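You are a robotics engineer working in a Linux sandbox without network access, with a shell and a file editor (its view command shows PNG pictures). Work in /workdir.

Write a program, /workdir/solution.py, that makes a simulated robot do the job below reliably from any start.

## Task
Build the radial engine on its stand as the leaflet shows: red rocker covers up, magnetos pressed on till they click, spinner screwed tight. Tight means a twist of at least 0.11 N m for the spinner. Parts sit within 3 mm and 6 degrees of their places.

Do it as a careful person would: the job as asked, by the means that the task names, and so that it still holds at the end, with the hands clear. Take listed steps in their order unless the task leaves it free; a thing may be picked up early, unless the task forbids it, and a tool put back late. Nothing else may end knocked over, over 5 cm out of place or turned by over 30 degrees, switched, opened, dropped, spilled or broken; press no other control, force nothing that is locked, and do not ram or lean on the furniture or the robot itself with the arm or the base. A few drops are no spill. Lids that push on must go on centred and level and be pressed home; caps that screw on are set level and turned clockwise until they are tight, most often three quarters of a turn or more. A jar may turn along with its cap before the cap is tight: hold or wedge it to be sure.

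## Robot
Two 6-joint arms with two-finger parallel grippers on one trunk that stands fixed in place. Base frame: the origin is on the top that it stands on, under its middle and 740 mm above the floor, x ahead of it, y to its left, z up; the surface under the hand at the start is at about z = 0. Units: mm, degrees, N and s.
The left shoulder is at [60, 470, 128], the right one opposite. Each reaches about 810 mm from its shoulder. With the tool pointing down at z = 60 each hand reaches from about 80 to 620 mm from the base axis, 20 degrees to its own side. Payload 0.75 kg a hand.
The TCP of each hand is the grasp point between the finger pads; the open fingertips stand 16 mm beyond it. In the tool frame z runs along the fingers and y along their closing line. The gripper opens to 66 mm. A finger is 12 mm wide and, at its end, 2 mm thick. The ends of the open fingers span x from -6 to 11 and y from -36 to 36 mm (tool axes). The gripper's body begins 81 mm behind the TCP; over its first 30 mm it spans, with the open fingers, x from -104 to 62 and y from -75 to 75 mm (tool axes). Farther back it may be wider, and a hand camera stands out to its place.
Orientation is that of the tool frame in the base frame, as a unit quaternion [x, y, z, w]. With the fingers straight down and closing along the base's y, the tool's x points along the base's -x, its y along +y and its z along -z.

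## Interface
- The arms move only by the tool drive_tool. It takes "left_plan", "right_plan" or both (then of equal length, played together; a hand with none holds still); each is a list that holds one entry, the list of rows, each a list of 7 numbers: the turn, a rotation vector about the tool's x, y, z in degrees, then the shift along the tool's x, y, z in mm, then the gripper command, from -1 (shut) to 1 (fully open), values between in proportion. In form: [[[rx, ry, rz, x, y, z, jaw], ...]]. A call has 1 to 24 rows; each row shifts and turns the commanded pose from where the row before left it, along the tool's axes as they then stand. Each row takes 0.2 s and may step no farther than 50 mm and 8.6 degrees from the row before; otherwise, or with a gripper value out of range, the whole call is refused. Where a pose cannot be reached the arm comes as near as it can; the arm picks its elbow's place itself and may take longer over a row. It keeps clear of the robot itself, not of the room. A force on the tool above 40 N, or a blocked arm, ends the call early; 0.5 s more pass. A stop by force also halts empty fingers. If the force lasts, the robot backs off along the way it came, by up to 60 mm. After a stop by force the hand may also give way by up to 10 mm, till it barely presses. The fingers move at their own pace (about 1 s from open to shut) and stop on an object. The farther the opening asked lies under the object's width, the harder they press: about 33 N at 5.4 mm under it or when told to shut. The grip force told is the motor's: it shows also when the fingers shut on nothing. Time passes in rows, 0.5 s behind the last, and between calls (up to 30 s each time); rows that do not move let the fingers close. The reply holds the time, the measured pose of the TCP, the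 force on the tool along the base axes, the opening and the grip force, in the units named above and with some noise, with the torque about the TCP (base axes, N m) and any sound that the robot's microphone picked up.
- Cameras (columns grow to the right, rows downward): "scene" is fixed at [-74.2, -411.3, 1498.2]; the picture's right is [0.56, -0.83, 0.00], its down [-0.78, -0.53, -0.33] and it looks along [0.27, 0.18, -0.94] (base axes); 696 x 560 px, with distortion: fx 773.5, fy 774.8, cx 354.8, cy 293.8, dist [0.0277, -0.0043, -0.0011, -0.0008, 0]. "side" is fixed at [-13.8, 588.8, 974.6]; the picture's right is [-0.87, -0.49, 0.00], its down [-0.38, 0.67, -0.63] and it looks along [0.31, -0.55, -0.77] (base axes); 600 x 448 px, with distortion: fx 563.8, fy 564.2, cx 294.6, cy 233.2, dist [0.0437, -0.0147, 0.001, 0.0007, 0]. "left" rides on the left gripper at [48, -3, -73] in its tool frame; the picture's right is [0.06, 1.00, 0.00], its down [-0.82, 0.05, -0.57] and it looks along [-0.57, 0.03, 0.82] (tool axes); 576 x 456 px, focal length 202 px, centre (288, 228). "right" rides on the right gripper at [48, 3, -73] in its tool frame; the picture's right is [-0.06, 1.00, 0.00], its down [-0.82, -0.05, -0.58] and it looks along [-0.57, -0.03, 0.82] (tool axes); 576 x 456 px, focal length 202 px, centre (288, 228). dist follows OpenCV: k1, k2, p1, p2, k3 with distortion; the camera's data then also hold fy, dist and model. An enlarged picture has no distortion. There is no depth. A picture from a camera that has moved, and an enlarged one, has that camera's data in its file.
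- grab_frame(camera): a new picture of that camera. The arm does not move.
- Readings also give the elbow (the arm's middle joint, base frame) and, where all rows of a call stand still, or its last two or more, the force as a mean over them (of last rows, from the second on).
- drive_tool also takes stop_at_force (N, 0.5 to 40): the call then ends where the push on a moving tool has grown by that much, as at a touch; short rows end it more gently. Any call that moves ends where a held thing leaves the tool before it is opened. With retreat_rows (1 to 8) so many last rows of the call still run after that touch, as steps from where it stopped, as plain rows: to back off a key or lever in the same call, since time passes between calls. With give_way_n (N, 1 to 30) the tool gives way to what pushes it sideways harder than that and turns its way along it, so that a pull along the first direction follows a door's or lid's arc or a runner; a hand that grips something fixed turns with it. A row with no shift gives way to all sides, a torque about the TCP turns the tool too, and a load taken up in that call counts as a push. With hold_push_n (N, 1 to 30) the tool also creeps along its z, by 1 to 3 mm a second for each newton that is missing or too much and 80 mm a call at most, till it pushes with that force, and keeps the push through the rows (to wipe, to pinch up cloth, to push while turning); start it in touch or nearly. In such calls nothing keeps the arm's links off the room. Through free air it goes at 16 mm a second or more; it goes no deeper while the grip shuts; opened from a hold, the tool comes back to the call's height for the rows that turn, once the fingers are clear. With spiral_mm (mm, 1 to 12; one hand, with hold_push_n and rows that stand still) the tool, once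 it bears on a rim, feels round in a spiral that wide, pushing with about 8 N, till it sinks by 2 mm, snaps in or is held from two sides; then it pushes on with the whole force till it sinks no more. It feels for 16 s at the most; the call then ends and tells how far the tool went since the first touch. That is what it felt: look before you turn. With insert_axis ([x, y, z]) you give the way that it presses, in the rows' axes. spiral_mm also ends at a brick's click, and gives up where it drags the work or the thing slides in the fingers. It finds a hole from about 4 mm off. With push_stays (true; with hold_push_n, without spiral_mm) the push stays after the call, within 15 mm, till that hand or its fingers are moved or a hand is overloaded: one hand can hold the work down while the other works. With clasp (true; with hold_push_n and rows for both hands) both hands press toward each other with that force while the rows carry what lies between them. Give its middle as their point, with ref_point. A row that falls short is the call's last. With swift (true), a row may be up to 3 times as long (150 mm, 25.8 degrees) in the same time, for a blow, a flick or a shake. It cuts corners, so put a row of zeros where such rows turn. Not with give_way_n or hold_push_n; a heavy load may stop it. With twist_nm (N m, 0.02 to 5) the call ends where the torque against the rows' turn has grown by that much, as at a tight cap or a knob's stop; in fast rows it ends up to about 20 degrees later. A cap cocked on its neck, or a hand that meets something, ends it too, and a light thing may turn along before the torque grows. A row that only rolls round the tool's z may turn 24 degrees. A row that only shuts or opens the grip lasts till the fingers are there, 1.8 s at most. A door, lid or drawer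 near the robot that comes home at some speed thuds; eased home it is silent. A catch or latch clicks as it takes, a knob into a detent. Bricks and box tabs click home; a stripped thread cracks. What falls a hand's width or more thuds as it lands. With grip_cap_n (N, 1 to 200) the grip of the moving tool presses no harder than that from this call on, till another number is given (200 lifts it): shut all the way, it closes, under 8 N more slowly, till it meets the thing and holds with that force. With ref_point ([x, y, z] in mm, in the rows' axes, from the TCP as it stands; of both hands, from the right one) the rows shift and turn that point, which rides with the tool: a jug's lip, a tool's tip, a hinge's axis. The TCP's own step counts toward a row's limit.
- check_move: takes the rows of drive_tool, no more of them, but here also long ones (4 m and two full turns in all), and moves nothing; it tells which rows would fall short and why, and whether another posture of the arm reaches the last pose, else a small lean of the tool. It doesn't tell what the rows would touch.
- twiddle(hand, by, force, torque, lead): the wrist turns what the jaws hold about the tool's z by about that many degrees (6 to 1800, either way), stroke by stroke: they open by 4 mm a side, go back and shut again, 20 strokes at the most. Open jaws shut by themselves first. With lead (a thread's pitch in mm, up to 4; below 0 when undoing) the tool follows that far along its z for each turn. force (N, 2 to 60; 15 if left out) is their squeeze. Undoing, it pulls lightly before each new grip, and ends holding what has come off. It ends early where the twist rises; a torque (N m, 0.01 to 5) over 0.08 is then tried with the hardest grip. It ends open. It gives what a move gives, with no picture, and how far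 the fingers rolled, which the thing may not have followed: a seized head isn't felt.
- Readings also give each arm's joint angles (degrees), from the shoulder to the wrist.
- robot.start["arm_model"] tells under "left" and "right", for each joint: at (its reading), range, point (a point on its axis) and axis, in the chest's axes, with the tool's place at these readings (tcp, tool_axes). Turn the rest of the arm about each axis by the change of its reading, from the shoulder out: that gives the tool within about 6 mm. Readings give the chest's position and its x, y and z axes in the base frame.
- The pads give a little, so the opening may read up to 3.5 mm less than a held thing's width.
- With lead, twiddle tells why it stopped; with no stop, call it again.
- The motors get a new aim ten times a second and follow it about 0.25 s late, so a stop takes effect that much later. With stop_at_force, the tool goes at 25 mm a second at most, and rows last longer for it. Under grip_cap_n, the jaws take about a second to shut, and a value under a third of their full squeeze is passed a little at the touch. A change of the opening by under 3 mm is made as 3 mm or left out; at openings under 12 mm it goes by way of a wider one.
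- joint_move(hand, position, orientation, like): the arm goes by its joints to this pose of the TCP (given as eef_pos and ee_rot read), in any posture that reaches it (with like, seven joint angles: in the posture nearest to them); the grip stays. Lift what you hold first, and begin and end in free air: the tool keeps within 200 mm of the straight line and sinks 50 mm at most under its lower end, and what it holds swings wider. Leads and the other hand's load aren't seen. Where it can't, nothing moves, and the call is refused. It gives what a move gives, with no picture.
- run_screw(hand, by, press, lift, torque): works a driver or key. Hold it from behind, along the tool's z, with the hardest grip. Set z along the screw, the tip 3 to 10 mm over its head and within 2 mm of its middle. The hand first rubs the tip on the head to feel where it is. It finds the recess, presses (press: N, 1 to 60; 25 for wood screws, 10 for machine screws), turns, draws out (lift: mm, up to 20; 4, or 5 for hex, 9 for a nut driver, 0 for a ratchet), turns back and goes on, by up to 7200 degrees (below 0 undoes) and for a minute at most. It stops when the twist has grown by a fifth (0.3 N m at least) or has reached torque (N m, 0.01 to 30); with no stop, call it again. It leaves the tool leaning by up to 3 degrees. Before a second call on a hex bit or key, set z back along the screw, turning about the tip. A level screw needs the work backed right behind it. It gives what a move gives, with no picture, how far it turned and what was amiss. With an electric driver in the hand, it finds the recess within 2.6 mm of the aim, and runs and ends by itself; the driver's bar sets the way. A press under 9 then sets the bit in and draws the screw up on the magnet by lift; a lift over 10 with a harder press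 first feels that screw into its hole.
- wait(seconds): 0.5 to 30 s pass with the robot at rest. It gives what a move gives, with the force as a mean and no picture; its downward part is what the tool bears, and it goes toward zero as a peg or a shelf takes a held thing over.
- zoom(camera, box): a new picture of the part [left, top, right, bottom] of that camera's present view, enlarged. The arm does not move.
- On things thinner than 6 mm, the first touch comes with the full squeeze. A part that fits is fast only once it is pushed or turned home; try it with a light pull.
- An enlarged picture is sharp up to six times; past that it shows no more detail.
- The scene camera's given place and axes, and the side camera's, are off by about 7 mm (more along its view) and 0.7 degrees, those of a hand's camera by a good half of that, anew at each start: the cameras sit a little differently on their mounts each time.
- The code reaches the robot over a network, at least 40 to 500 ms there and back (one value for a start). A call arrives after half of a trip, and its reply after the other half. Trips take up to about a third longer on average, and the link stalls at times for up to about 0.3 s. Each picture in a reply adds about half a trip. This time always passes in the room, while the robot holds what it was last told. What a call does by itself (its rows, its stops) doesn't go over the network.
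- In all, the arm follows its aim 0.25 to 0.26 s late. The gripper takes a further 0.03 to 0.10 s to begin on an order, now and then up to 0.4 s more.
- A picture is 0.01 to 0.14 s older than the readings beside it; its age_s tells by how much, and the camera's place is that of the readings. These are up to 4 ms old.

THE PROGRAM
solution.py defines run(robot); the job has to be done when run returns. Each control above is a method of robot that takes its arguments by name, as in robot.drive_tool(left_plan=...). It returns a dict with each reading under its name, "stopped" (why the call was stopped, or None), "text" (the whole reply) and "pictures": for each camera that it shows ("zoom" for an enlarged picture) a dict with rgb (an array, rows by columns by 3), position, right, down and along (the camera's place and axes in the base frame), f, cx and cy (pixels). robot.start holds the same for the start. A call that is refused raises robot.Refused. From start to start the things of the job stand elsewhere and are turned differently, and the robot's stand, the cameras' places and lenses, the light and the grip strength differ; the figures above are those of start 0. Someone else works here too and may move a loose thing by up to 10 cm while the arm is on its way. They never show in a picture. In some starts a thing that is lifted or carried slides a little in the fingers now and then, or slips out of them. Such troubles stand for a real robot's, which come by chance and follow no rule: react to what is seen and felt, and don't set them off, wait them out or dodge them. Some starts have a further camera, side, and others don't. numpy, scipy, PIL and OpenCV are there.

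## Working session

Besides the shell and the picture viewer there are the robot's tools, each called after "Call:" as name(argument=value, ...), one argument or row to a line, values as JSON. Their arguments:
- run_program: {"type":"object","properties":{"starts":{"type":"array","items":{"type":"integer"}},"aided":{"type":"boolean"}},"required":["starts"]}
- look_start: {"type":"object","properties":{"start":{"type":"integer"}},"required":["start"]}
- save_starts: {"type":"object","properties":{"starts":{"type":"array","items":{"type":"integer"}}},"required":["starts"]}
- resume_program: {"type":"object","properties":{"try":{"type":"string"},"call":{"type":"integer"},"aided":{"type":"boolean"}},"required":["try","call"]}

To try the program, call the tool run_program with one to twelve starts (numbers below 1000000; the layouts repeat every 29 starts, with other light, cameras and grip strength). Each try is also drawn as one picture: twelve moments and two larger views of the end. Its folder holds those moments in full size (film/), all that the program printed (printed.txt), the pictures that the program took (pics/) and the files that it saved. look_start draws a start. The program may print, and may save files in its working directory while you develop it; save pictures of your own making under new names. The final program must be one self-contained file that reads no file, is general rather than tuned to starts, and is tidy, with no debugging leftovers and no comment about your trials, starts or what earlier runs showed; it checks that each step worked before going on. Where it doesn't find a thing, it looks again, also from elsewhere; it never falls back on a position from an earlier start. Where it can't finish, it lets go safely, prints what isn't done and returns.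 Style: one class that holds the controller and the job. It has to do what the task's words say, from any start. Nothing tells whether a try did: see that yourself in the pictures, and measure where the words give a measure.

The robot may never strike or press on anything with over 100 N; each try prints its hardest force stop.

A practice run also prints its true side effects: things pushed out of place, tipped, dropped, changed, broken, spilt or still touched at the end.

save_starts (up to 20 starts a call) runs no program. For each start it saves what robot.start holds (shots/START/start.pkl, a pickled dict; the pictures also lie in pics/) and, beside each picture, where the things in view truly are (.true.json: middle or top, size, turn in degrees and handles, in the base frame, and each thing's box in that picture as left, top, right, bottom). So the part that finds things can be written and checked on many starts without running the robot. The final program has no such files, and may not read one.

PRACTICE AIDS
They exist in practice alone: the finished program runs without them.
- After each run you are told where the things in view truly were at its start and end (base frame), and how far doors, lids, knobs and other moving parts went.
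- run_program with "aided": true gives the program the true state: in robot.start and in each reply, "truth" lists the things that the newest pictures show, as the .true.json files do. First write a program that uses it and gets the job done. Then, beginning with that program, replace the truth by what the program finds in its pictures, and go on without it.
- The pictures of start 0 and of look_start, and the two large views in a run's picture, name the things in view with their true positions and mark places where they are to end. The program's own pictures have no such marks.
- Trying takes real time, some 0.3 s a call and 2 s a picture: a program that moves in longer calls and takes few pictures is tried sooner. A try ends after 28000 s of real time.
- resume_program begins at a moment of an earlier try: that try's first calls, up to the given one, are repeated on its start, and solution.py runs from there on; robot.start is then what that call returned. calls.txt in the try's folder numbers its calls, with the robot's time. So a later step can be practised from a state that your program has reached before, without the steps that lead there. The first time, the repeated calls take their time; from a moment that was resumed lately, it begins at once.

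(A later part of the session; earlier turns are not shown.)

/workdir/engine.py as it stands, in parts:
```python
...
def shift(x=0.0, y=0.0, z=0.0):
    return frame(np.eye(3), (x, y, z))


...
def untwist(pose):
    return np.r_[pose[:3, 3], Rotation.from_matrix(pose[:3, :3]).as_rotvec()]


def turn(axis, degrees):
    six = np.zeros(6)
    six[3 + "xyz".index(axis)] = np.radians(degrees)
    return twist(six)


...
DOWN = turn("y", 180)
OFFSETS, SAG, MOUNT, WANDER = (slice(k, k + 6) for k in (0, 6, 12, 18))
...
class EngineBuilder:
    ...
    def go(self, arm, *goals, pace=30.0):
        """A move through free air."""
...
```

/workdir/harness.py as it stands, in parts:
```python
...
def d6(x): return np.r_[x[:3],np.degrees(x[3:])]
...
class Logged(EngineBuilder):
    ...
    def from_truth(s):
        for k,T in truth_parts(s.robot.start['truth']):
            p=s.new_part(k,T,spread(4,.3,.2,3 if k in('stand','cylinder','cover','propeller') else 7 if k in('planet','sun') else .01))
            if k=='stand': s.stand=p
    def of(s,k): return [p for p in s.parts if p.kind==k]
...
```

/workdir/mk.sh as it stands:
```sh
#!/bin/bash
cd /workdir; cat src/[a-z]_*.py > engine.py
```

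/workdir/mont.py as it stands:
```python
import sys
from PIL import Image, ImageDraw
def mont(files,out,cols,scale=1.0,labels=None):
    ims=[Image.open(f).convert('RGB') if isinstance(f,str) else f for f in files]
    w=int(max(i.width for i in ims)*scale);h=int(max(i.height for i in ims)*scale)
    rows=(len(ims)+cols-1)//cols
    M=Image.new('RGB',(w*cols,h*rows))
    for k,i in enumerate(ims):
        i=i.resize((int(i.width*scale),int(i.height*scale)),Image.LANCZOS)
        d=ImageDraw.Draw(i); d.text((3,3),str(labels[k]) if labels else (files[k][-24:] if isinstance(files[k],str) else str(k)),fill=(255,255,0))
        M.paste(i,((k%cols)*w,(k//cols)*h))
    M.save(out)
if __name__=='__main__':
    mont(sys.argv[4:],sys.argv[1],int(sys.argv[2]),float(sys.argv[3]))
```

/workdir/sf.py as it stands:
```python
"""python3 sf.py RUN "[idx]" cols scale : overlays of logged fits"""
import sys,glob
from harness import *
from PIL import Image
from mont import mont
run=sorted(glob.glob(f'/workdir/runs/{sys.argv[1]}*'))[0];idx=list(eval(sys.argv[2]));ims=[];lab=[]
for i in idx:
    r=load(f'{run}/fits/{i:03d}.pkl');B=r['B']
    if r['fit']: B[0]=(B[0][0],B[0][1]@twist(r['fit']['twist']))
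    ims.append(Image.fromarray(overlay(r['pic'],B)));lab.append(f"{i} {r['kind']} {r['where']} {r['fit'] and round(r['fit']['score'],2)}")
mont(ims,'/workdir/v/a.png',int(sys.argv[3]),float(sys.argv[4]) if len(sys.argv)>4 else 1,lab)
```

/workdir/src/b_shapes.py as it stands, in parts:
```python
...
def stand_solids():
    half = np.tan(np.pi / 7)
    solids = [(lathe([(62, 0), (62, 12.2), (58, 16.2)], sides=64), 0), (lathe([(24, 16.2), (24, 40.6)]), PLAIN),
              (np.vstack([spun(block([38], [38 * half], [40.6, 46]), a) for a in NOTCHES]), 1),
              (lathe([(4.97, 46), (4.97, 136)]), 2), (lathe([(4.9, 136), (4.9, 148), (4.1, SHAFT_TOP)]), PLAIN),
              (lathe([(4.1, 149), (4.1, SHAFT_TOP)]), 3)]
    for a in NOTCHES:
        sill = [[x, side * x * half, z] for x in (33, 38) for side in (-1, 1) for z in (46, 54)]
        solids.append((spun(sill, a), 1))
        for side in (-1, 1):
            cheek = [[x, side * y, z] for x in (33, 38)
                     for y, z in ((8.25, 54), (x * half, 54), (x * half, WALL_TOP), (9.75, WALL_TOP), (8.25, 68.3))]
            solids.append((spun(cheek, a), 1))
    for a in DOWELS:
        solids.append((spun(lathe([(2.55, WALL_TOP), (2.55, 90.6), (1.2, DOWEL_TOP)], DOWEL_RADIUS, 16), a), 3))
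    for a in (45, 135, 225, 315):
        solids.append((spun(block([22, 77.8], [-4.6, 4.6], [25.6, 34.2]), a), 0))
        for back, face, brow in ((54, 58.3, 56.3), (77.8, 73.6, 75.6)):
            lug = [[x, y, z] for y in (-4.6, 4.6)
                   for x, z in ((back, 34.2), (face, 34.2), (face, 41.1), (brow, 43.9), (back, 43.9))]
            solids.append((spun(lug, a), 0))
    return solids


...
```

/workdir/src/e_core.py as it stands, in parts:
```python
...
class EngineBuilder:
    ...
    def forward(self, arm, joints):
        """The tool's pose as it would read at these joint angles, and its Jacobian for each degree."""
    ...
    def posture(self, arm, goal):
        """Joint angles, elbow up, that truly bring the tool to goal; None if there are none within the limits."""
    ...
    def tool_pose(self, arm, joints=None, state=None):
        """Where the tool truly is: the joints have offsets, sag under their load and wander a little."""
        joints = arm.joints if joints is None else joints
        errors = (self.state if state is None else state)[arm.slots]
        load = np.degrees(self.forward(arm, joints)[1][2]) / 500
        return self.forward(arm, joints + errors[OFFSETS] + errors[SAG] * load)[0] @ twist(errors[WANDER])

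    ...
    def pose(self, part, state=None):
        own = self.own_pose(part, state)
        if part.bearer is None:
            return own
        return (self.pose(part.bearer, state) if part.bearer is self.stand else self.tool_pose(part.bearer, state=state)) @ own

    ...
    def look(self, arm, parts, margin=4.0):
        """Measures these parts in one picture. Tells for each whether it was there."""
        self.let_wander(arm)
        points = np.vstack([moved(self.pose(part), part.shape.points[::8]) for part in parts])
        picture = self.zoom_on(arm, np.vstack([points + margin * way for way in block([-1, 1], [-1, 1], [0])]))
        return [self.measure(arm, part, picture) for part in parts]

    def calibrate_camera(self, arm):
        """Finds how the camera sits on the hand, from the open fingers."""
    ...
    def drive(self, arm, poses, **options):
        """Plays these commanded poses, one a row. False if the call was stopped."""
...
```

Call:
run_program(
  starts=[24],
  aided=true,
)

```text
start 24: the program ran to its end; ended at 104 s after 89 calls; force stops 0; side effects: none; picture: runs/009_start24/film.png
truly, at the start (base frame, mm): engine stand middle [341.0, -196.0, 75.0], turned -104.0 degrees; exhaust ring middle [282.0, -373.0, 15.0], turned -90.0 degrees; cam drum middle [282.0, -373.0, 20.0], turned -90.0 degrees; engine cylinder middle [190.0, -12.0, 24.0], turned -76.0 degrees; engine cylinder middle [168.0, 80.0, 24.0], turned -76.0 degrees; engine cylinder middle [255.0, 4.0, 24.0], turned -76.0 degrees; engine cylinder middle [232.0, 95.0, 24.0], turned -76.0 degrees; engine cylinder middle [319.0, 20.0, 24.0], turned -76.0 degrees; engine cylinder middle [296.0, 111.0, 24.0], turned -76.0 degrees; engine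 cylinder middle [383.0, 36.0, 24.0], turned -76.0 degrees; front crankcase middle [432.0, -351.0, 23.0], turned -90.0 degrees; planet gear middle [329.0, -501.0, 14.0], turned -90.0 degrees; planet gear middle [377.0, -501.0, 14.0], turned -90.0 degrees; planet gear middle [425.0, -501.0, 14.0], turned -90.0 degrees; sun gear middle [473.0, -500.0, 19.0], turned -90.0 degrees; nose case middle [371.0, 131.0, 24.0], turned -76.0 degrees
truly, at the end (base frame, mm): engine stand middle [342.0, -196.0, 75.0], turned -103.0 degrees; exhaust ring middle [282.0, -373.0, 15.0], turned -90.0 degrees; cam drum middle [282.0, -373.0, 20.0], turned -90.0 degrees; engine cylinder middle [190.0, -12.0, 24.0], turned -76.0 degrees; engine cylinder middle [168.0, 80.0, 24.0], turned -76.0 degrees; engine cylinder middle [255.0, 4.0, 24.0], turned -76.0 degrees; engine cylinder middle [232.0, 95.0, 24.0], turned -76.0 degrees; engine cylinder middle [319.0, 20.0, 24.0], turned -76.0 degrees; engine cylinder middle [296.0, 111.0, 24.0], turned -76.0 degrees; engine cylinder middle [383.0, 36.0, 24.0], turned -76.0 degrees; front crankcase middle [432.0, -351.0, 23.0], turned -90.0 degrees; planet gear middle [329.0, -501.0, 14.0], turned -90.0 degrees; planet gear middle [377.0, -501.0, 14.0], turned -90.0 degrees; planet gear middle [425.0, -501.0, 14.0], turned -90.0 degrees; sun gear middle [473.0, -500.0, 19.0], turned -90.0 degrees; nose case middle [371.0, 131.0, 24.0], turned -76.0 degrees
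4  0.26  0.08  0.2 ] [ 343.8  -195.2    -0.02    0.02    0.04 -103.06]
  [5] t=26.2 stand  score 0.33 n1421 tw [ 0.13  0.52 -0.15  0.12  0.01 -0.  ] sd [0.6 0.6 0.5 0.1 0.2 0.1] 0.3s
[ 0.23 -0.3   0.64  0.1  -1.65 -0.16  0.    0.08  0.43  0.22  0.44  0.  ] [ 2.19 -1.55  0.74  0.27  0.09  0.2 ] [ 343.59 -195.32   -0.02    0.02    0.04 -103.13]
['0.9/0.4', '1.1/-0.8', '0.9/-1.5', '1.0/-1.2', '0.8/-0.8', '0.8/1.2', '0.4/0.2', '0.4/0.0'] [ 0.07  0.01  0.63  0.22 -0.12  0.3 ] [-0.07 -0.98 -0.22  0.05 -0.5   0.03]
['0.4/0.2', '0.5/0.1', '0.5/0.2', '0.4/0.3', '1.0/0.2', '0.9/1.2', '0.4/-0.2', '0.8/0.2'] [ 0.05  0.    0.73  0.1  -0.16  0.12] [-0.11 -1.   -0.06 -0.07 -0.51 -0.21]
['1.1/1.7', '0.9/0.4', '0.8/-0.8', '0.7/-0.9', '0.6/0.9', '0.4/0.8', '0.3/-0.5'] [ 0.14  0.21  0.61  0.17 -0.15  0.22] [-0.06 -0.87 -0.14 -0.07 -0.45 -0.01]
['0.3/-0.5'] [ 0.14  0.17  0.64  0.17 -0.15  0.19] [-0.06 -0.94 -0.12 -0.07 -0.45 -0.06]
['1.1/-1.6', '0.7/-0.6', '0.9/1.3', '0.3/0.1', '0.2/0.1'] [ 0.03  0.06  0.68  0.23 -0.3   0.22] [-0.18 -1.08 -0.01 -0.03 -0.59 -0.01]
['0.7/-0.2', '0.8/0.1', '0.5/0.1', '0.5/0.2', '0.2/0.3'] [ 0.13  0.06  0.65  0.22 -0.29  0.22] [-0.13 -1.08 -0.02 -0.05 -0.57 -0.02]
['1.1/0.9', '0.6/0.7', '0.3/0.5'] [ 0.16  0.17  0.74  0.22 -0.14  0.25] [-0.11 -1.02  0.03 -0.05 -0.38  0.03]
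['0.8/-0.5', '0.7/-1.5', '0.8/0.3', '0.3/0.8', '0.5/0.7', '0.8/0.4', '0.2/0.4'] [ 0.14  0.29  0.71  0.35 -0.16  0.15] [-0.13 -0.97 -0.01  0.04 -0.44 -0.04]
['0.3/-1.3', '0.7/0.5', '0.2/0.1'] [ 0.24  0.17  0.78  0.26 -0.3   0.53] [-0.07 -1.11  0.14 -0.07 -0.46  0.27]
['1.3/0.1', '1.0/-0.8', '0.4/-0.8', '0.8/-0.7', '0.3/1.1', '0.9/1.5', '0.2/-0.2'] [ 0.25  0.3   0.7   0.26 -0.18  0.38] [-0.05 -0.91  0.05 -0.05 -0.46  0.2 ]
['0.9/-1.0', '1.1/-0.2', '1.2/-0.2', '0.4/-1.0', '1.0/1.3', '0.2/-0.9'] [ 0.23  0.36  0.5   0.18 -0.15  0.24] [-0.03 -0.87 -0.09 -0.11 -0.27  0.06]
['1.6/-0.4', '0.3/-0.4', '0.3/0.1', '0.3/0.0'] [ 0.24  0.39  0.45  0.2  -0.19  0.3 ] [-0.03 -0.86 -0.21 -0.1  -0.28  0.16]
  [6] t=86.7 stand  score 0.35 n1705 tw [-0.47  0.25 -0.04  0.04  0.06  0.05] sd [0.3 0.3 0.3 0.1 0.1 0.1] 0.2s
10 [ -0.25 -17.65 150.94] [-10.5, -11.1, -1.5] None
14 [  0.54 -16.44 151.46] [-12.2, -14.6, -0.6] None
18 [  2.53 -13.11 152.8 ] [-12.3, -16.4, 2.8] None
22 [  3.41  -9.08 154.34] [-11.8, -15.5, 4.6] None
26 [  4.4   -6.66 155.39] [-11.0, -15.7, 5.7] None
  [7] t=103.1 stand  score 0.36 n2062 tw [-0.02  0.04  0.02  0.04 -0.02  0.14] sd [0.5 0.6 0.5 0.1 0.1 0.1] 0.3s
60.296146392822266
```

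```bash
cd /workdir; head -13 runs/009_start24/printed.txt; python3 sf.py 009 "[0,1,2,3,4,7]" 3 1
```

```text
['stand', 'ring', 'magneto', 'magneto', 'spinner', 'drum', 'cylinder', 'cylinder', 'cylinder', 'cylinder', 'cylinder', 'cylinder', 'cylinder', 'cover', 'planet', 'planet', 'planet', 'sun', 'nose', 'propeller']
  [0] t=0.0 hand  score 0.42 n532 tw [-1.14 -2.44 -1.74  0.2  -0.11 -0.17] sd [3.1 2.6 3.6 0.3 0.3 0.3] 0.2s
[ 2.24 -1.86  0.68  0.11  0.06  0.19]
  [1] t=5.2 stand  score 0.36 n1845 tw [ 8.13 -0.53 -0.   -0.62 -1.41  0.57] sd [17.6 16.  12.4  2.3  2.7  3.7] 0.4s
[ 0.18 -0.21  0.3   0.24 -1.51  0.23  0.    0.07 -0.05 -0.   -0.    0.  ] [ 2.22 -1.9   0.68  0.08  0.08  0.2 ] [ 342.64 -195.75    0.01   -0.05    0.01 -103.51]
  [2] t=8.7 stand  score 0.37 n1617 tw [-0.98  0.15 -0.42 -0.14  0.26 -0.1 ] sd [1.  1.1 0.6 0.3 0.3 0.2] 0.3s
[ 0.25 -0.3   0.37  0.01 -1.54  0.13  0.    0.09 -0.06  0.    0.05  0.  ] [ 2.24 -1.68  0.69  0.22  0.14  0.23] [ 342.92 -196.07    0.01   -0.04    0.02 -103.35]
  [3] t=13.5 stand  score 0.33 n1713 tw [-0.92  1.05  0.31  0.14  0.02 -0.07] sd [1.3 1.5 0.6 0.4 0.4 0.2] 0.3s
[ 0.2  -0.34  0.62  0.13 -1.69 -0.33  0.    0.12  0.18 -0.19  0.3   0.  ] [ 2.12 -1.54  0.77  0.24  0.12  0.21] [ 343.22 -195.58   -0.01    0.01    0.1  -102.98]
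  [4] t=21.3 stand  score 0.38 n1643 tw [ 0.26 -0.45 -0.76 -0.11 -0.11 -0.04] sd [1.  0.9 0.5 0.2 0.3 0.2] 0.2s
[ 0.23 -0.29  0.6   0.08 -1.67 -0.23  0.    0.07  0.41  0.14  0.4   0.  ] [ 2.2  -1.57  0.74  0.26  0.08  0.2 ] [ 343.8  -195.2    -0.02    0.02    0.04 -103.06]
  [5] t=26.2 stand  score 0.33 n1421 tw [ 0.13  0.52 -0.15  0.12  0.01 -0.  ] sd [0.6 0.6 0.5 0.1 0.2 0.1] 0.3s
[ 0.23 -0.3   0.64  0.1  -1.65 -0.16  0.    0.08  0.43  0.22  0.44  0.  ] [ 2.19 -1.55  0.74  0.27  0.09  0.2 ] [ 343.59 -195.32   -0.02    0.02    0.04 -103.13]
```

View /workdir/v/a.png

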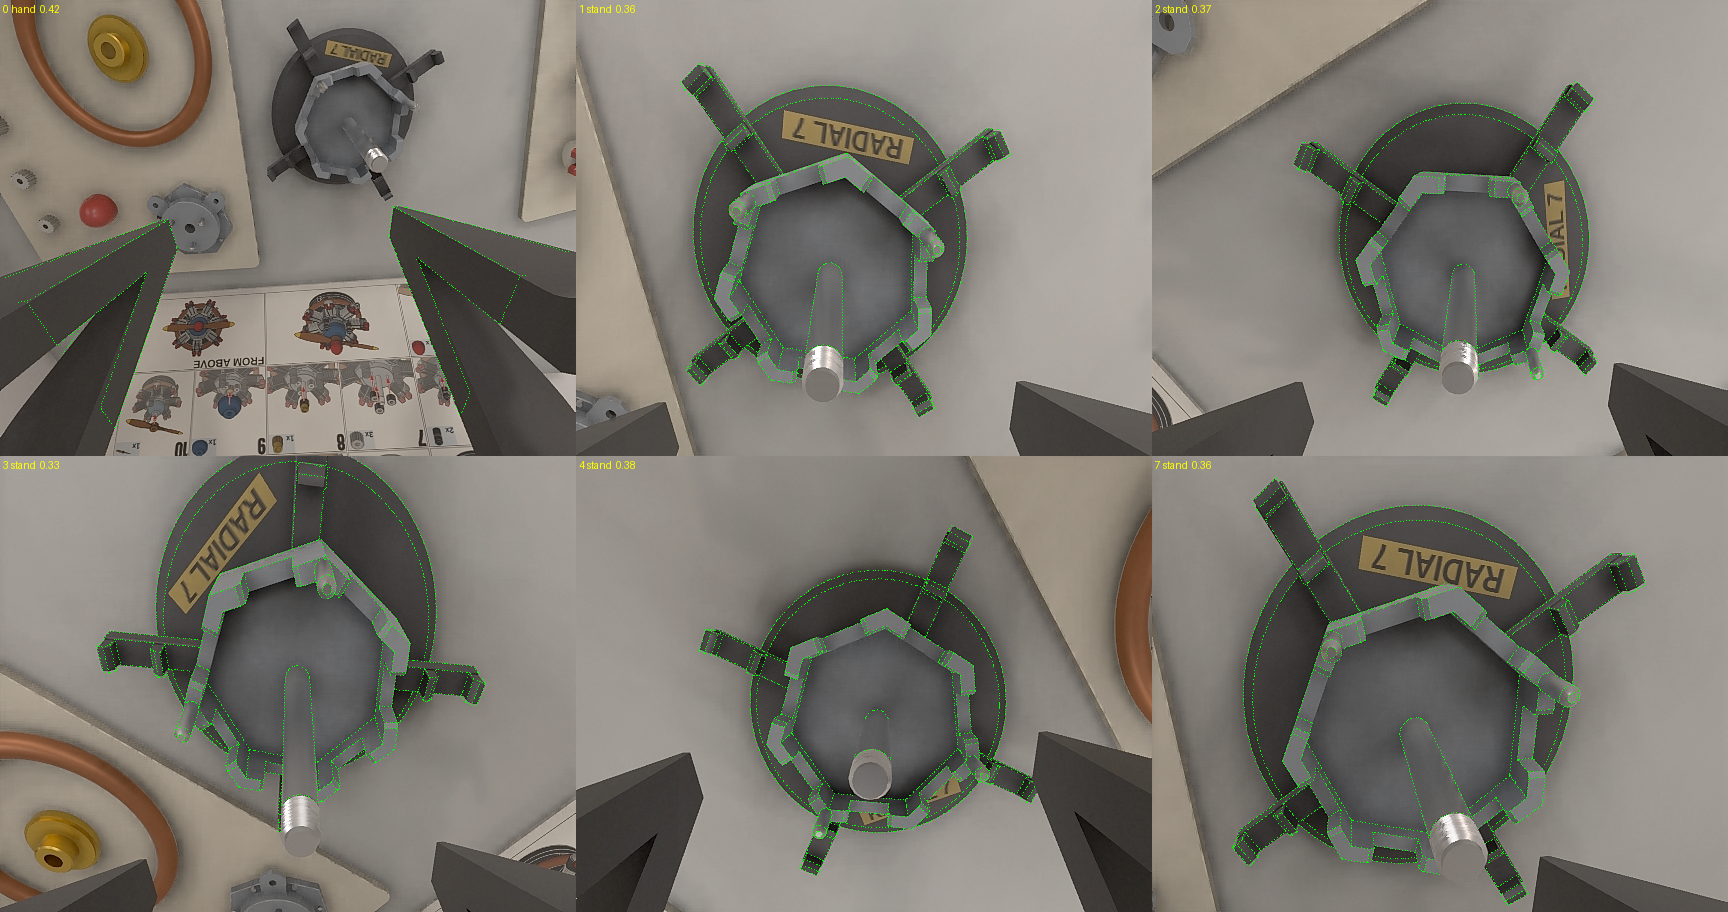

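```bash
cd /workdir; cat > solution.py <<'E'
import sys; sys.path.insert(0,'/workdir')
from harness import *
def run(robot):
    b=Logged(robot);R=b.right;L=b.left
    b.go(L,shift(300,380,260)@DOWN);b.go(R,shift(350,-200,220)@turn('z',30)@DOWN)
    q0=R.joints.copy();F=lambda q:b.forward(R,q)[0];out=[]
    for d in np.arange(0,.5,.025):
        b.drive(R,[F(q0-1.5)]*3+[F(q0+d)]*2);out.append(np.r_[d,R.joints-q0])
    for d in np.arange(.5,1.2,.025):
        b.drive(R,[F(q0+d)]);out.append(np.r_[d,R.joints-q0])
    np.set_printoptions(precision=3);print(np.array(out))
E
```

```text
(no output)
```

Call:
run_program(
  starts=[24],
  aided=true,
)

```text
start 24: the program ran to its end; ended at 66 s after 50 calls; force stops 0; side effects: none; picture: runs/010_start24/film.png
truly, at the start (base frame, mm): engine stand middle [341.0, -196.0, 75.0], turned -104.0 degrees; exhaust ring middle [282.0, -373.0, 15.0], turned -90.0 degrees; cam drum middle [282.0, -373.0, 20.0], turned -90.0 degrees; engine cylinder middle [190.0, -12.0, 24.0], turned -76.0 degrees; engine cylinder middle [168.0, 80.0, 24.0], turned -76.0 degrees; engine cylinder middle [255.0, 4.0, 24.0], turned -76.0 degrees; engine cylinder middle [232.0, 95.0, 24.0], turned -76.0 degrees; engine cylinder middle [319.0, 20.0, 24.0], turned -76.0 degrees; engine cylinder middle [296.0, 111.0, 24.0], turned -76.0 degrees; engine cylinder middle [383.0, 36.0, 24.0], turned -76.0 degrees; front crankcase middle [432.0, -351.0, 23.0], turned -90.0 degrees; planet gear middle [329.0, -501.0, 14.0], turned -90.0 degrees; planet gear middle [377.0, -501.0, 14.0], turned -90.0 degrees; planet gear middle [425.0, -501.0, 14.0], turned -90.0 degrees; sun gear middle [473.0, -500.0, 19.0], turned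 -90.0 degrees; nose case middle [371.0, 131.0, 24.0], turned -76.0 degrees
truly, at the end (base frame, mm): engine stand middle [341.0, -196.0, 75.0], turned -104.0 degrees; exhaust ring middle [282.0, -373.0, 15.0], turned -90.0 degrees; cam drum middle [282.0, -373.0, 20.0], turned -90.0 degrees; engine cylinder middle [190.0, -12.0, 24.0], turned -76.0 degrees; engine cylinder middle [168.0, 80.0, 24.0], turned -76.0 degrees; engine cylinder middle [255.0, 4.0, 24.0], turned -76.0 degrees; engine cylinder middle [232.0, 95.0, 24.0], turned -76.0 degrees; engine cylinder middle [319.0, 20.0, 24.0], turned -76.0 degrees; engine cylinder middle [296.0, 111.0, 24.0], turned -76.0 degrees; engine cylinder middle [383.0, 36.0, 24.0], turned -76.0 degrees; front crankcase middle [432.0, -351.0, 23.0], turned -90.0 degrees; planet gear middle [329.0, -501.0, 14.0], turned -90.0 degrees; planet gear middle [377.0, -501.0, 14.0], turned -90.0 degrees; planet gear middle [425.0, -501.0, 14.0], turned -90.0 degrees; sun gear middle [473.0, -500.0, 19.0], turned -90.0 degrees; nose case middle [371.0, 131.0, 24.0], turned -76.0 degrees
[[ 0.    -0.152 -0.205 -0.643 -0.328 -0.016 -0.378]
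 [ 0.025 -0.032 -0.202 -0.497 -0.068  0.085 -0.033]
 [ 0.05  -0.131 -0.242  0.052 -0.054  0.089 -0.242]
 [ 0.075 -0.036  0.031 -0.71  -0.115  0.22  -0.149]
 [ 0.1    0.197 -0.04  -0.882 -0.07   0.309  0.195]
 [ 0.125  0.148  0.026 -0.875 -0.116  0.39   0.146]
 [ 0.15   0.24   0.088 -0.612 -0.171 -0.035  0.238]
 [ 0.175  0.274  0.037 -0.317 -0.007  0.023  0.163]
 [ 0.2    0.382 -0.067 -0.407 -0.209  0.328  0.158]
 [ 0.225  0.078 -0.365  0.139  0.209  0.375 -0.141]
 [ 0.25   0.191 -0.126 -0.33   0.047  0.301 -0.141]
 [ 0.275  0.463 -0.216  0.266 -0.154 -0.096  0.13 ]
 [ 0.3    0.217 -0.082 -0.063  0.109  0.347 -0.004]
 [ 0.325  0.281 -0.372  0.129  0.156  0.29   0.282]
 [ 0.35   0.549  0.184 -0.186  0.111  0.203  0.328]
 [ 0.375  0.457  0.434 -0.305  0.274  0.375  0.238]
 [ 0.4    0.358  0.178  0.014  0.265  0.056  0.138]
 [ 0.425  0.704  0.217 -0.342  0.123  0.583  0.705]
 [ 0.45   0.69   0.388 -0.779  0.277  0.893  0.473]
 [ 0.475  0.58   0.163 -0.061  0.123  0.355  0.722]
 [ 0.5    0.644  0.418 -0.012  0.4    0.552  0.787]
 [ 0.525  0.644  0.391  0.063  0.4    0.505  0.786]
 [ 0.55   0.584  0.391  0.197  0.454  0.47   0.727]
 [ 0.575  0.557  0.461  0.126  0.508  0.573  0.7  ]
 [ 0.6    0.555  0.378  0.332  0.508  0.45   0.697]
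 [ 0.625  0.588  0.471  0.249  0.464  0.595  0.73 ]
 [ 0.65   0.587  0.443  0.324  0.464  0.548  0.729]
 [ 0.675  0.598  0.457  0.306  0.464  0.553  0.74 ]
 [ 0.7    0.638  0.426  0.56   0.42   0.485  0.779]
 [ 0.725  0.61   0.44   0.638  0.474  0.493  0.75 ]
 [ 0.75   0.659  0.37   0.751  0.476  0.45   0.8  ]
 [ 0.775  0.723  0.423  0.72   0.533  0.529  0.834]
 [ 0.8    0.665  0.509  0.742  0.587  0.522  0.776]
 [ 0.825  0.675  0.496  0.798  0.587  0.479  0.785]
 [ 0.85   0.744  0.423  0.914  0.591  0.433  0.994]
 [ 0.875  0.744  0.424  0.933  0.591  0.414  0.994]
 [ 0.9    0.843  0.943  0.827  0.796  1.071  1.065]
 [ 0.925  0.853  0.956  0.79   0.796  1.094  1.076]
 [ 0.95   0.853  0.956  0.79   0.796  1.094  1.076]
 [ 0.975  0.864  0.969  0.772  0.797  1.099  1.086]
 [ 1.     0.786  1.     0.753  0.949  1.133  1.009]
 [ 1.025  0.847  1.055  0.699  0.952  1.131  1.07 ]
 [ 1.05   0.857  1.041  0.736  0.952  1.107  1.08 ]
 [ 1.075  0.938  0.959  0.881  0.895  0.944  0.937]
 [ 1.1    0.948  0.945  0.918  0.895  0.92   0.947]
 [ 1.125  0.949  1.028  0.85   0.954  1.006  1.059]
 [ 1.15   1.039  1.038  0.856  0.859  1.043  1.149]
 [ 1.175  1.049  1.025  0.912  0.859  1.001  1.159]]
```

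```bash
cd /workdir; sed -i 's/(lathe(\[(4.9, 136), (4.9, 148), (4.1, SHAFT_TOP)\]), PLAIN)/(lathe([(4.9, 136), (4.9, 148)]), PLAIN)/; s/(lathe(\[(4.1, 149), (4.1, SHAFT_TOP)\]), 3)/(lathe([(4.1, 148), (4.1, SHAFT_TOP)]), 3)/' src/b_shapes.py; ./mk.sh
cat > solution.py <<'E'
import sys; sys.path.insert(0,'/workdir')
from harness import *
def run(robot):
    b=Logged(robot);b.from_truth();R=b.right;L=b.left
    b.calibrate_camera(R);b.calibrate_camera(L)
    b.go(L,shift(300,380,260)@DOWN)
    def views(arm,p,vs,top):
        b.go(arm,shift(z=max(0,215-b.tool_pose(arm)[2,3]))@b.tool_pose(arm));first=True
        for yaw,tilt,h in vs:
            g=shift(*b.pose(p)[:2,3],top+h)@turn('z',yaw)@turn('y',-tilt)@DOWN
            if b.posture(arm,g) is None: print('unreachable',yaw,tilt);continue
            if first: b.go(arm,shift(z=215-g[2,3])@g) if b.posture(arm,shift(z=215-g[2,3])@g) is not None else None
            b.go(arm,g);b.go(arm,g);b.look(arm,[p],12 if first else 5);first=False
        print(b.state[arm.slots][:12],d6(b.state[arm.slots][MOUNT]),d6(untwist(b.pose(p))))
    views(R,b.stand,((0,0,40),(70,0,30),(-50,15,25),(150,-15,30),(30,30,25),(30,-25,40)),150)
    for k in ('cover','drum','sun','spinner','planet','magneto'):
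        p=b.of(k)[0];p.traits.least_score=0.1
        views(R,p,((90,0,40),(90,-25,35),(40,0,25),(140,10,25),(0,25,25),(-30,10,25)),8+p.shape.corners[:,2].max())
    views(R,b.of('cylinder')[0],((104,0,30),(104,15,25),(-76,-15,30),(-76,0,25),(20,0,25),(180,0,25),(20,25,25),(60,0,25),(140,0,25)),39)
    b.go(R,shift(250,-200,230)@DOWN,shift(280,-450,260)@DOWN)
    for k in ('nose','propeller'):
        p=b.of(k)[0];p.traits.least_score=0.1
        views(L,p,((0,0,40),(-90,0,30),(-90,30,25),(-50,-25,40),(-150,10,25),(50,10,25)),40)
    pickle.dump(dict(state=b.state,poses=[b.pose(p) for p in b.parts],kinds=[p.kind for p in b.parts]),open('end.pkl','wb'))
    print(time.time()-b.t0)
E
```

```text
(no output)
```

Call:
run_program(
  starts=[24],
  aided=true,
)

```text
start 24: the program ran to its end; ended at 342 s after 218 calls; force stops 0; side effects: none; picture: runs/011_start24/film.png
truly, at the start (base frame, mm): engine stand middle [341.0, -196.0, 75.0], turned -104.0 degrees; exhaust ring middle [282.0, -373.0, 15.0], turned -90.0 degrees; cam drum middle [282.0, -373.0, 20.0], turned -90.0 degrees; engine cylinder middle [190.0, -12.0, 24.0], turned -76.0 degrees; engine cylinder middle [168.0, 80.0, 24.0], turned -76.0 degrees; engine cylinder middle [255.0, 4.0, 24.0], turned -76.0 degrees; engine cylinder middle [232.0, 95.0, 24.0], turned -76.0 degrees; engine cylinder middle [319.0, 20.0, 24.0], turned -76.0 degrees; engine cylinder middle [296.0, 111.0, 24.0], turned -76.0 degrees; engine cylinder middle [383.0, 36.0, 24.0], turned -76.0 degrees; front crankcase middle [432.0, -351.0, 23.0], turned -90.0 degrees; planet gear middle [329.0, -501.0, 14.0], turned -90.0 degrees; planet gear middle [377.0, -501.0, 14.0], turned -90.0 degrees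; planet gear middle [425.0, -501.0, 14.0], turned -90.0 degrees; sun gear middle [473.0, -500.0, 19.0], turned -90.0 degrees; nose case middle [371.0, 131.0, 24.0], turned -76.0 degrees
truly, at the end (base frame, mm): engine stand middle [341.0, -196.0, 75.0], turned -104.0 degrees; exhaust ring middle [282.0, -373.0, 15.0], turned -90.0 degrees; cam drum middle [282.0, -373.0, 20.0], turned -90.0 degrees; engine cylinder middle [190.0, -12.0, 24.0], turned -76.0 degrees; engine cylinder middle [168.0, 80.0, 24.0], turned -76.0 degrees; engine cylinder middle [255.0, 4.0, 24.0], turned -76.0 degrees; engine cylinder middle [232.0, 95.0, 24.0], turned -76.0 degrees; engine cylinder middle [319.0, 20.0, 24.0], turned -76.0 degrees; engine cylinder middle [296.0, 111.0, 24.0], turned -76.0 degrees; engine cylinder middle [383.0, 36.0, 24.0], turned -76.0 degrees; front crankcase middle [432.0, -351.0, 23.0], turned -90.0 degrees; planet gear middle [329.0, -501.0, 14.0], turned -90.0 degrees; planet gear middle [377.0, -501.0, 14.0], turned -90.0 degrees; planet gear middle [425.0, -501.0, 14.0], turned -90.0 degrees; sun gear middle [473.0, -500.0, 19.0], turned -90.0 degrees; nose case middle [371.0, 131.0, 24.0], turned -76.0 degrees
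 0.04 -0.04 -0.04] sd [0.5 0.4 0.5 0.2 0.2 0.1] 0.1s
  [48] t=246.4 cylinder  score 0.46 n693 tw [-0.16 -0.63  0.19 -0.33  0.02  0.09] sd [0.4 0.5 0.5 0.2 0.1 0.1] 0.1s
  [49] t=252.9 cylinder  score 0.43 n699 tw [ 0.14  0.24 -0.02  0.46  0.   -0.17] sd [0.4 0.4 0.5 0.2 0.1 0.1] 0.1s
  [50] t=259.7 cylinder  score 0.42 n653 tw [ 0.52 -1.12 -0.36 -0.44 -0.29  0.16] sd [0.4 0.5 0.5 0.2 0.1 0.1] 0.1s
  [51] t=263.5 cylinder  score 0.42 n657 tw [-0.14 -0.15 -0.13 -0.09  0.14  0.17] sd [0.4 0.4 0.5 0.1 0.1 0.1] 0.1s
  [52] t=267.8 cylinder  score 0.41 n584 tw [ 0.34  0.46 -0.99  0.15  0.04 -0.12] sd [0.4 0.4 0.5 0.1 0.1 0.1] 0.1s
[ 0.26  0.11  0.06 -0.11 -1.46  0.38  0.    0.32  0.13 -0.38 -0.57  0.  ] [ 2.33 -1.17  0.98  0.44  0.06  0.19] [193.66 -10.54   7.53  -0.15  -0.24 -76.02]
  [53] t=281.5 nose  score 0.61 n483 tw [ 4.84  2.72 -1.68  3.32 -0.45 -2.78] sd [14.  12.2 13.7  2.2  2.7  2.2] 0.3s
  [54] t=286.3 nose  score 0.59 n549 tw [-0.17  0.07  0.04 -0.64 -0.05 -0.04] sd [0.8 0.8 0.7 0.3 0.3 1. ] 0.1s
  [55] t=289.5 nose  score 0.58 n457 tw [ 0.82 -0.04 -0.11  0.24 -0.09 -0.42] sd [1.1 1.  0.8 0.4 0.3 0.6] 0.2s
  [56] t=294.2 nose  score 0.60 n546 tw [-0.41 -0.17  1.12 -0.28  0.27 -0.04] sd [1.  0.7 1.  0.2 0.2 0.4] 0.1s
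  [57] t=299.4 nose  score 0.57 n493 tw [-0.2   0.77  0.17  0.09  0.18 -0.1 ] sd [0.5 0.6 0.5 0.2 0.2 0.4] 0.1s
  [58] t=307.7 nose  score 0.59 n507 tw [ 0.2  -0.27 -0.03  0.02  0.15 -0.01] sd [0.5 0.6 0.5 0.2 0.2 0.3] 0.1s
[-0.74  0.09 -0.5   2.56  1.6   1.78  0.   -0.01 -0.14  0.3  -0.94  0.  ] [ 1.7   1.47  1.42  0.34  0.57 -0.16] [367.44 127.16   7.96   0.06  -0.15 -76.  ]
  [59] t=315.1 propeller  score 0.55 n484 tw [-6.06  2.2   0.63 -0.29 -0.34 -0.15] sd [4.5 4.4 1.3 0.3 0.3 3. ] 0.2s
  [60] t=319.9 propeller  score 0.57 n509 tw [-0.28  0.63  0.15 -0.26  0.27  0.08] sd [0.6 0.6 0.8 0.2 0.2 0.8] 0.1s
  [61] t=323.1 propeller  score 0.57 n477 tw [-0.76  0.08 -0.11  0.02  0.22 -0.15] sd [0.6 0.6 0.7 0.2 0.2 0.5] 0.1s
  [62] t=327.7 propeller  score 0.55 n410 tw [ 1.21  0.21 -0.36  0.04 -0.14  0.04] sd [0.5 0.6 0.9 0.2 0.2 0.4] 0.1s
  [63] t=333.2 propeller  score 0.54 n496 tw [-0.    0.17 -0.    0.14  0.01 -0.03] sd [0.5 0.5 0.6 0.2 0.2 0.4] 0.1s
  [64] t=341.5 propeller  score 0.55 n482 tw [-0.52 -0.38  0.34  0.04  0.06  0.05] sd [0.5 0.5 0.6 0.2 0.2 0.4] 0.1s
[-0.97  0.44 -0.51  2.66  1.61  1.55  0.    0.36 -0.18  0.7  -0.85  0.  ] [ 1.7   1.64  1.46  0.41  0.58 -0.15] [250.72 178.54   8.    -0.24   0.04  13.96]
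187.40804052352905
```

```bash
cd /workdir; grep '^  \[' runs/011_start24/printed.txt | head -49 | cut -c1-130; python3 sf.py 011 "[8,9,14,15,20,21,26,27,32,33,38,39,44,46,55,61]" 4 .8
```

```text
  [0] t=0.0 hand  score 0.42 n528 tw [-1.14 -2.43 -1.75  0.2  -0.1  -0.16] sd [3.1 2.6 3.6 0.3 0.3 0.3] 0.2s
  [1] t=0.0 hand  score 0.46 n523 tw [ 1.12 -2.71 -0.62  0.16  0.    0.52] sd [3.1 2.6 3.6 0.3 0.3 0.4] 0.2s
  [2] t=8.5 stand  score 0.36 n1989 tw [ 7.44 -0.04 -0.75 -0.57 -1.39  0.51] sd [17.5 15.9 12.4  2.3  2.7  3.7] 0.5s
  [3] t=13.1 stand  score 0.38 n2073 tw [-0.57  0.1   0.19 -0.12  0.3  -0.09] sd [1.  1.1 0.6 0.3 0.3 0.2] 0.3s
  [4] t=18.8 stand  score 0.33 n1848 tw [ 0.59  0.36 -0.26  0.06 -0.21  0.04] sd [1.4 1.4 0.6 0.4 0.4 0.2] 0.3s
  [5] t=27.2 stand  score 0.38 n1954 tw [ 1.04 -0.25 -0.76 -0.17 -0.16 -0.05] sd [1.  0.9 0.5 0.2 0.3 0.2] 0.3s
  [6] t=33.0 stand  score 0.35 n1801 tw [-0.75 -0.11  0.15 -0.19  0.21  0.03] sd [1.5 0.9 1.2 0.2 0.3 0.2] 0.3s
  [7] t=37.0 stand  score 0.39 n1840 tw [-0.52  0.82  1.    0.17  0.05  0.08] sd [0.8 0.8 0.7 0.2 0.2 0.2] 0.2s
  [8] t=43.8 cover  score 0.42 n1041 tw [-2.95  5.48  0.22  0.25 -0.07  0.4 ] sd [5.  4.4 0.6 0.3 0.3 3. ] 0.2s
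  [9] t=46.8 cover  score 0.41 n1038 tw [ 0.53  0.13  0.05  0.16 -0.13  0.08] sd [0.6 0.6 0.6 0.2 0.2 0.2] 0.1s
  [10] t=50.6 cover  score 0.39 n1089 tw [ 0.61 -1.37 -1.04 -0.35 -0.09 -0.08] sd [0.5 0.5 0.5 0.2 0.2 0.2] 0.1s
  [11] t=55.6 cover  score 0.36 n1199 tw [-0.13  0.68  0.54  0.12  0.12  0.09] sd [0.5 0.5 0.5 0.2 0.2 0.2] 0.1s
  [12] t=62.0 cover  score 0.34 n1249 tw [-0.03  0.45  0.77  0.09  0.01  0.03] sd [0.5 0.5 0.5 0.2 0.2 0.1] 0.1s
  [13] t=65.1 cover  score 0.39 n1148 tw [-0.11  0.31 -0.1  -0.03  0.06 -0.01] sd [0.5 0.5 0.4 0.2 0.2 0.1] 0.1s
  [14] t=74.5 drum  score 0.53 n868 tw [-0.58  4.87 -0.16 -0.01 -0.02 -0.04] sd [4.3 4.3 1.2 0.3 0.3 0.4] 0.2s
  [15] t=77.7 drum  score 0.52 n861 tw [ 0.68 -0.82  0.47 -0.05 -0.18 -0.01] sd [0.6 0.6 0.7 0.2 0.2 0.4] 0.1s
  [16] t=81.5 drum  score 0.52 n982 tw [ 0.08 -0.68  0.11  0.09  0.11  0.03] sd [0.5 0.5 0.6 0.2 0.2 0.4] 0.1s
  [17] t=86.5 drum  score 0.57 n911 tw [-0.46 -0.32 -0.23 -0.23  0.04 -0.03] sd [0.5 0.5 0.5 0.2 0.2 0.3] 0.1s
  [18] t=92.8 drum  score 0.53 n850 tw [-0.12  0.16  0.12  0.34 -0.04  0.02] sd [0.5 0.5 0.5 0.2 0.2 0.3] 0.1s
  [19] t=96.2 drum  score 0.53 n906 tw [ 0.18  0.12 -0.07  0.1  -0.15 -0.  ] sd [0.4 0.5 0.5 0.1 0.1 0.3] 0.1s
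  [20] t=105.5 sun  score 0.45 n621 tw [ -2.4    4.85  -0.04  -0.09  -0.43 -10.89] sd [4.4 4.1 0.7 0.3 0.2 7. ] 0.2s
  [21] t=108.5 sun  score 0.46 n326 tw [ 0.44  0.23 -0.19  0.01 -0.37  0.08] sd [0.6 0.5 0.7 0.2 0.2 0.3] 0.1s
  [22] t=112.3 sun  score 0.43 n663 tw [ 0.06  0.01 -0.75 -0.03 -0.06  0.52] sd [0.5 0.5 0.6 0.2 0.2 0.2] 0.1s
  [23] t=117.2 sun  score 0.43 n737 tw [ 0.51 -0.38  0.48 -0.09 -0.48 -0.62] sd [0.5 0.5 0.6 0.2 0.2 0.2] 0.1s
  [24] t=123.5 sun  score 0.47 n816 tw [ 0.53  0.9   0.46 -0.04 -0.27  0.81] sd [0.5 0.6 0.6 0.2 0.2 0.2] 0.1s
  [25] t=126.7 sun  score 0.39 n713 tw [ 0.04  0.39  0.36  0.08  0.37 -0.07] sd [0.4 0.5 0.6 0.1 0.1 0.2] 0.1s
  [26] t=136.0 spinner  score 0.46 n225 tw [-7.51  5.23  0.41  0.05  0.21  0.08] sd [4.3 4.1 0.8 0.2 0.2 0.3] 0.2s
  [27] t=139.1 spinner  score 0.40 n221 tw [ 0.3  -0.16  0.54 -0.02 -0.06 -0.01] sd [0.6 0.5 0.8 0.2 0.2 0.3] 0.1s
  [28] t=142.8 spinner  score 0.42 n252 tw [-0.23  0.01  0.12  0.2   0.07  0.02] sd [0.5 0.5 0.7 0.2 0.2 0.3] 0.1s
  [29] t=147.7 spinner  score 0.47 n268 tw [-0.37 -0.24 -0.29 -0.22  0.21 -0.03] sd [0.5 0.5 0.7 0.2 0.2 0.2] 0.1s
  [30] t=153.9 spinner  score 0.53 n274 tw [ 0.16  1.16  0.1   0.18 -0.13  0.05] sd [0.4 0.6 0.6 0.2 0.2 0.2] 0.1s
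  [31] t=157.0 spinner  score 0.49 n264 tw [ 0.07 -0.1  -0.27  0.14 -0.12  0.01] sd [0.5 0.5 0.7 0.2 0.2 0.2] 0.1s
  [32] t=166.6 planet  score 0.42 n504 tw [ -1.28   3.95   0.06   0.08   0.07 -13.85] sd [4.1 4.1 0.7 0.3 0.2 7. ] 0.2s
  [33] t=169.7 planet  score 0.51 n227 tw [ 0.4   0.06 -0.25  0.    0.03 -0.06] sd [0.6 0.5 0.7 0.2 0.2 0.2] 0.1s
  [34] t=173.5 planet  score 0.44 n518 tw [-0.41  0.04  0.36 -0.03  0.    0.03] sd [0.5 0.5 0.6 0.2 0.2 0.2] 0.1s
  [35] t=178.4 planet  score 0.55 n604 tw [ 0.06  0.37 -0.01  0.08  0.06  0.09] sd [0.5 0.5 0.6 0.2 0.2 0.2] 0.1s
  [36] t=184.5 planet  score 0.51 n631 tw [-0.04 -0.18  0.52 -0.06  0.07 -0.06] sd [0.4 0.5 0.5 0.2 0.2 0.2] 0.1s
  [37] t=187.7 planet  score 0.47 n568 tw [-0.14 -0.08 -0.04 -0.03  0.03  0.03] sd [0.4 0.5 0.6 0.2 0.1 0.1] 0.1s
  [38] t=196.9 magneto  score 0.57 n330 tw [-1.51  0.19 -0.84  0.2   0.54 -0.02] sd [4.1 4.1 0.7 0.3 0.2 0.2] 0.2s
  [39] t=199.9 magneto  score 0.55 n202 tw [ 0.09  0.19 -0.32 -0.02 -0.21  0.  ] sd [0.6 0.6 0.8 0.2 0.2 0.2] 0.1s
  [40] t=203.8 magneto  score 0.59 n337 tw [-0.07  0.86 -0.47  0.43 -0.11  0.03] sd [0.5 0.5 0.6 0.2 0.2 0.2] 0.1s
  [41] t=208.7 magneto  score 0.61 n353 tw [-0.37 -0.12 -0.83 -0.49  0.27 -0.04] sd [0.5 0.5 0.6 0.2 0.1 0.2] 0.1s
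  [42] t=215.1 magneto  score 0.58 n380 tw [-0.08  0.81 -0.54  0.48 -0.21  0.02] sd [0.4 0.5 0.6 0.1 0.1 0.2] 0.1s
  [43] t=218.6 magneto  score 0.56 n356 tw [ 0.08 -0.08 -0.53  0.11 -0.38  0.03] sd [0.4 0.5 0.6 0.1 0.1 0.2] 0.1s
  [44] t=228.1 cylinder  score 0.45 n471 tw [ 1.47  4.25 -1.56 -0.07 -0.14 -0.04] sd [4.1 4.2 0.7 0.2 0.2 3. ] 0.2s
  [45] t=230.9 cylinder  score 0.44 n622 tw [-0.21  0.26 -0.84  0.16 -0.32  0.14] sd [0.6 0.5 0.6 0.2 0.2 0.2] 0.1s
  [46] t=238.9 cylinder  score 0.45 n483 tw [-0.37  0.41  0.5   0.05  0.   -0.17] sd [0.5 0.5 0.6 0.2 0.2 0.2] 0.1s
  [47] t=241.7 cylinder  score 0.45 n556 tw [-0.43  0.45 -0.19  0.04 -0.04 -0.04] sd [0.5 0.4 0.5 0.2 0.2 0.1] 0.1s
  [48] t=246.4 cylinder  score 0.46 n693 tw [-0.16 -0.63  0.19 -0.33  0.02  0.09] sd [0.4 0.5 0.5 0.2 0.1 0.1] 0.1s
```

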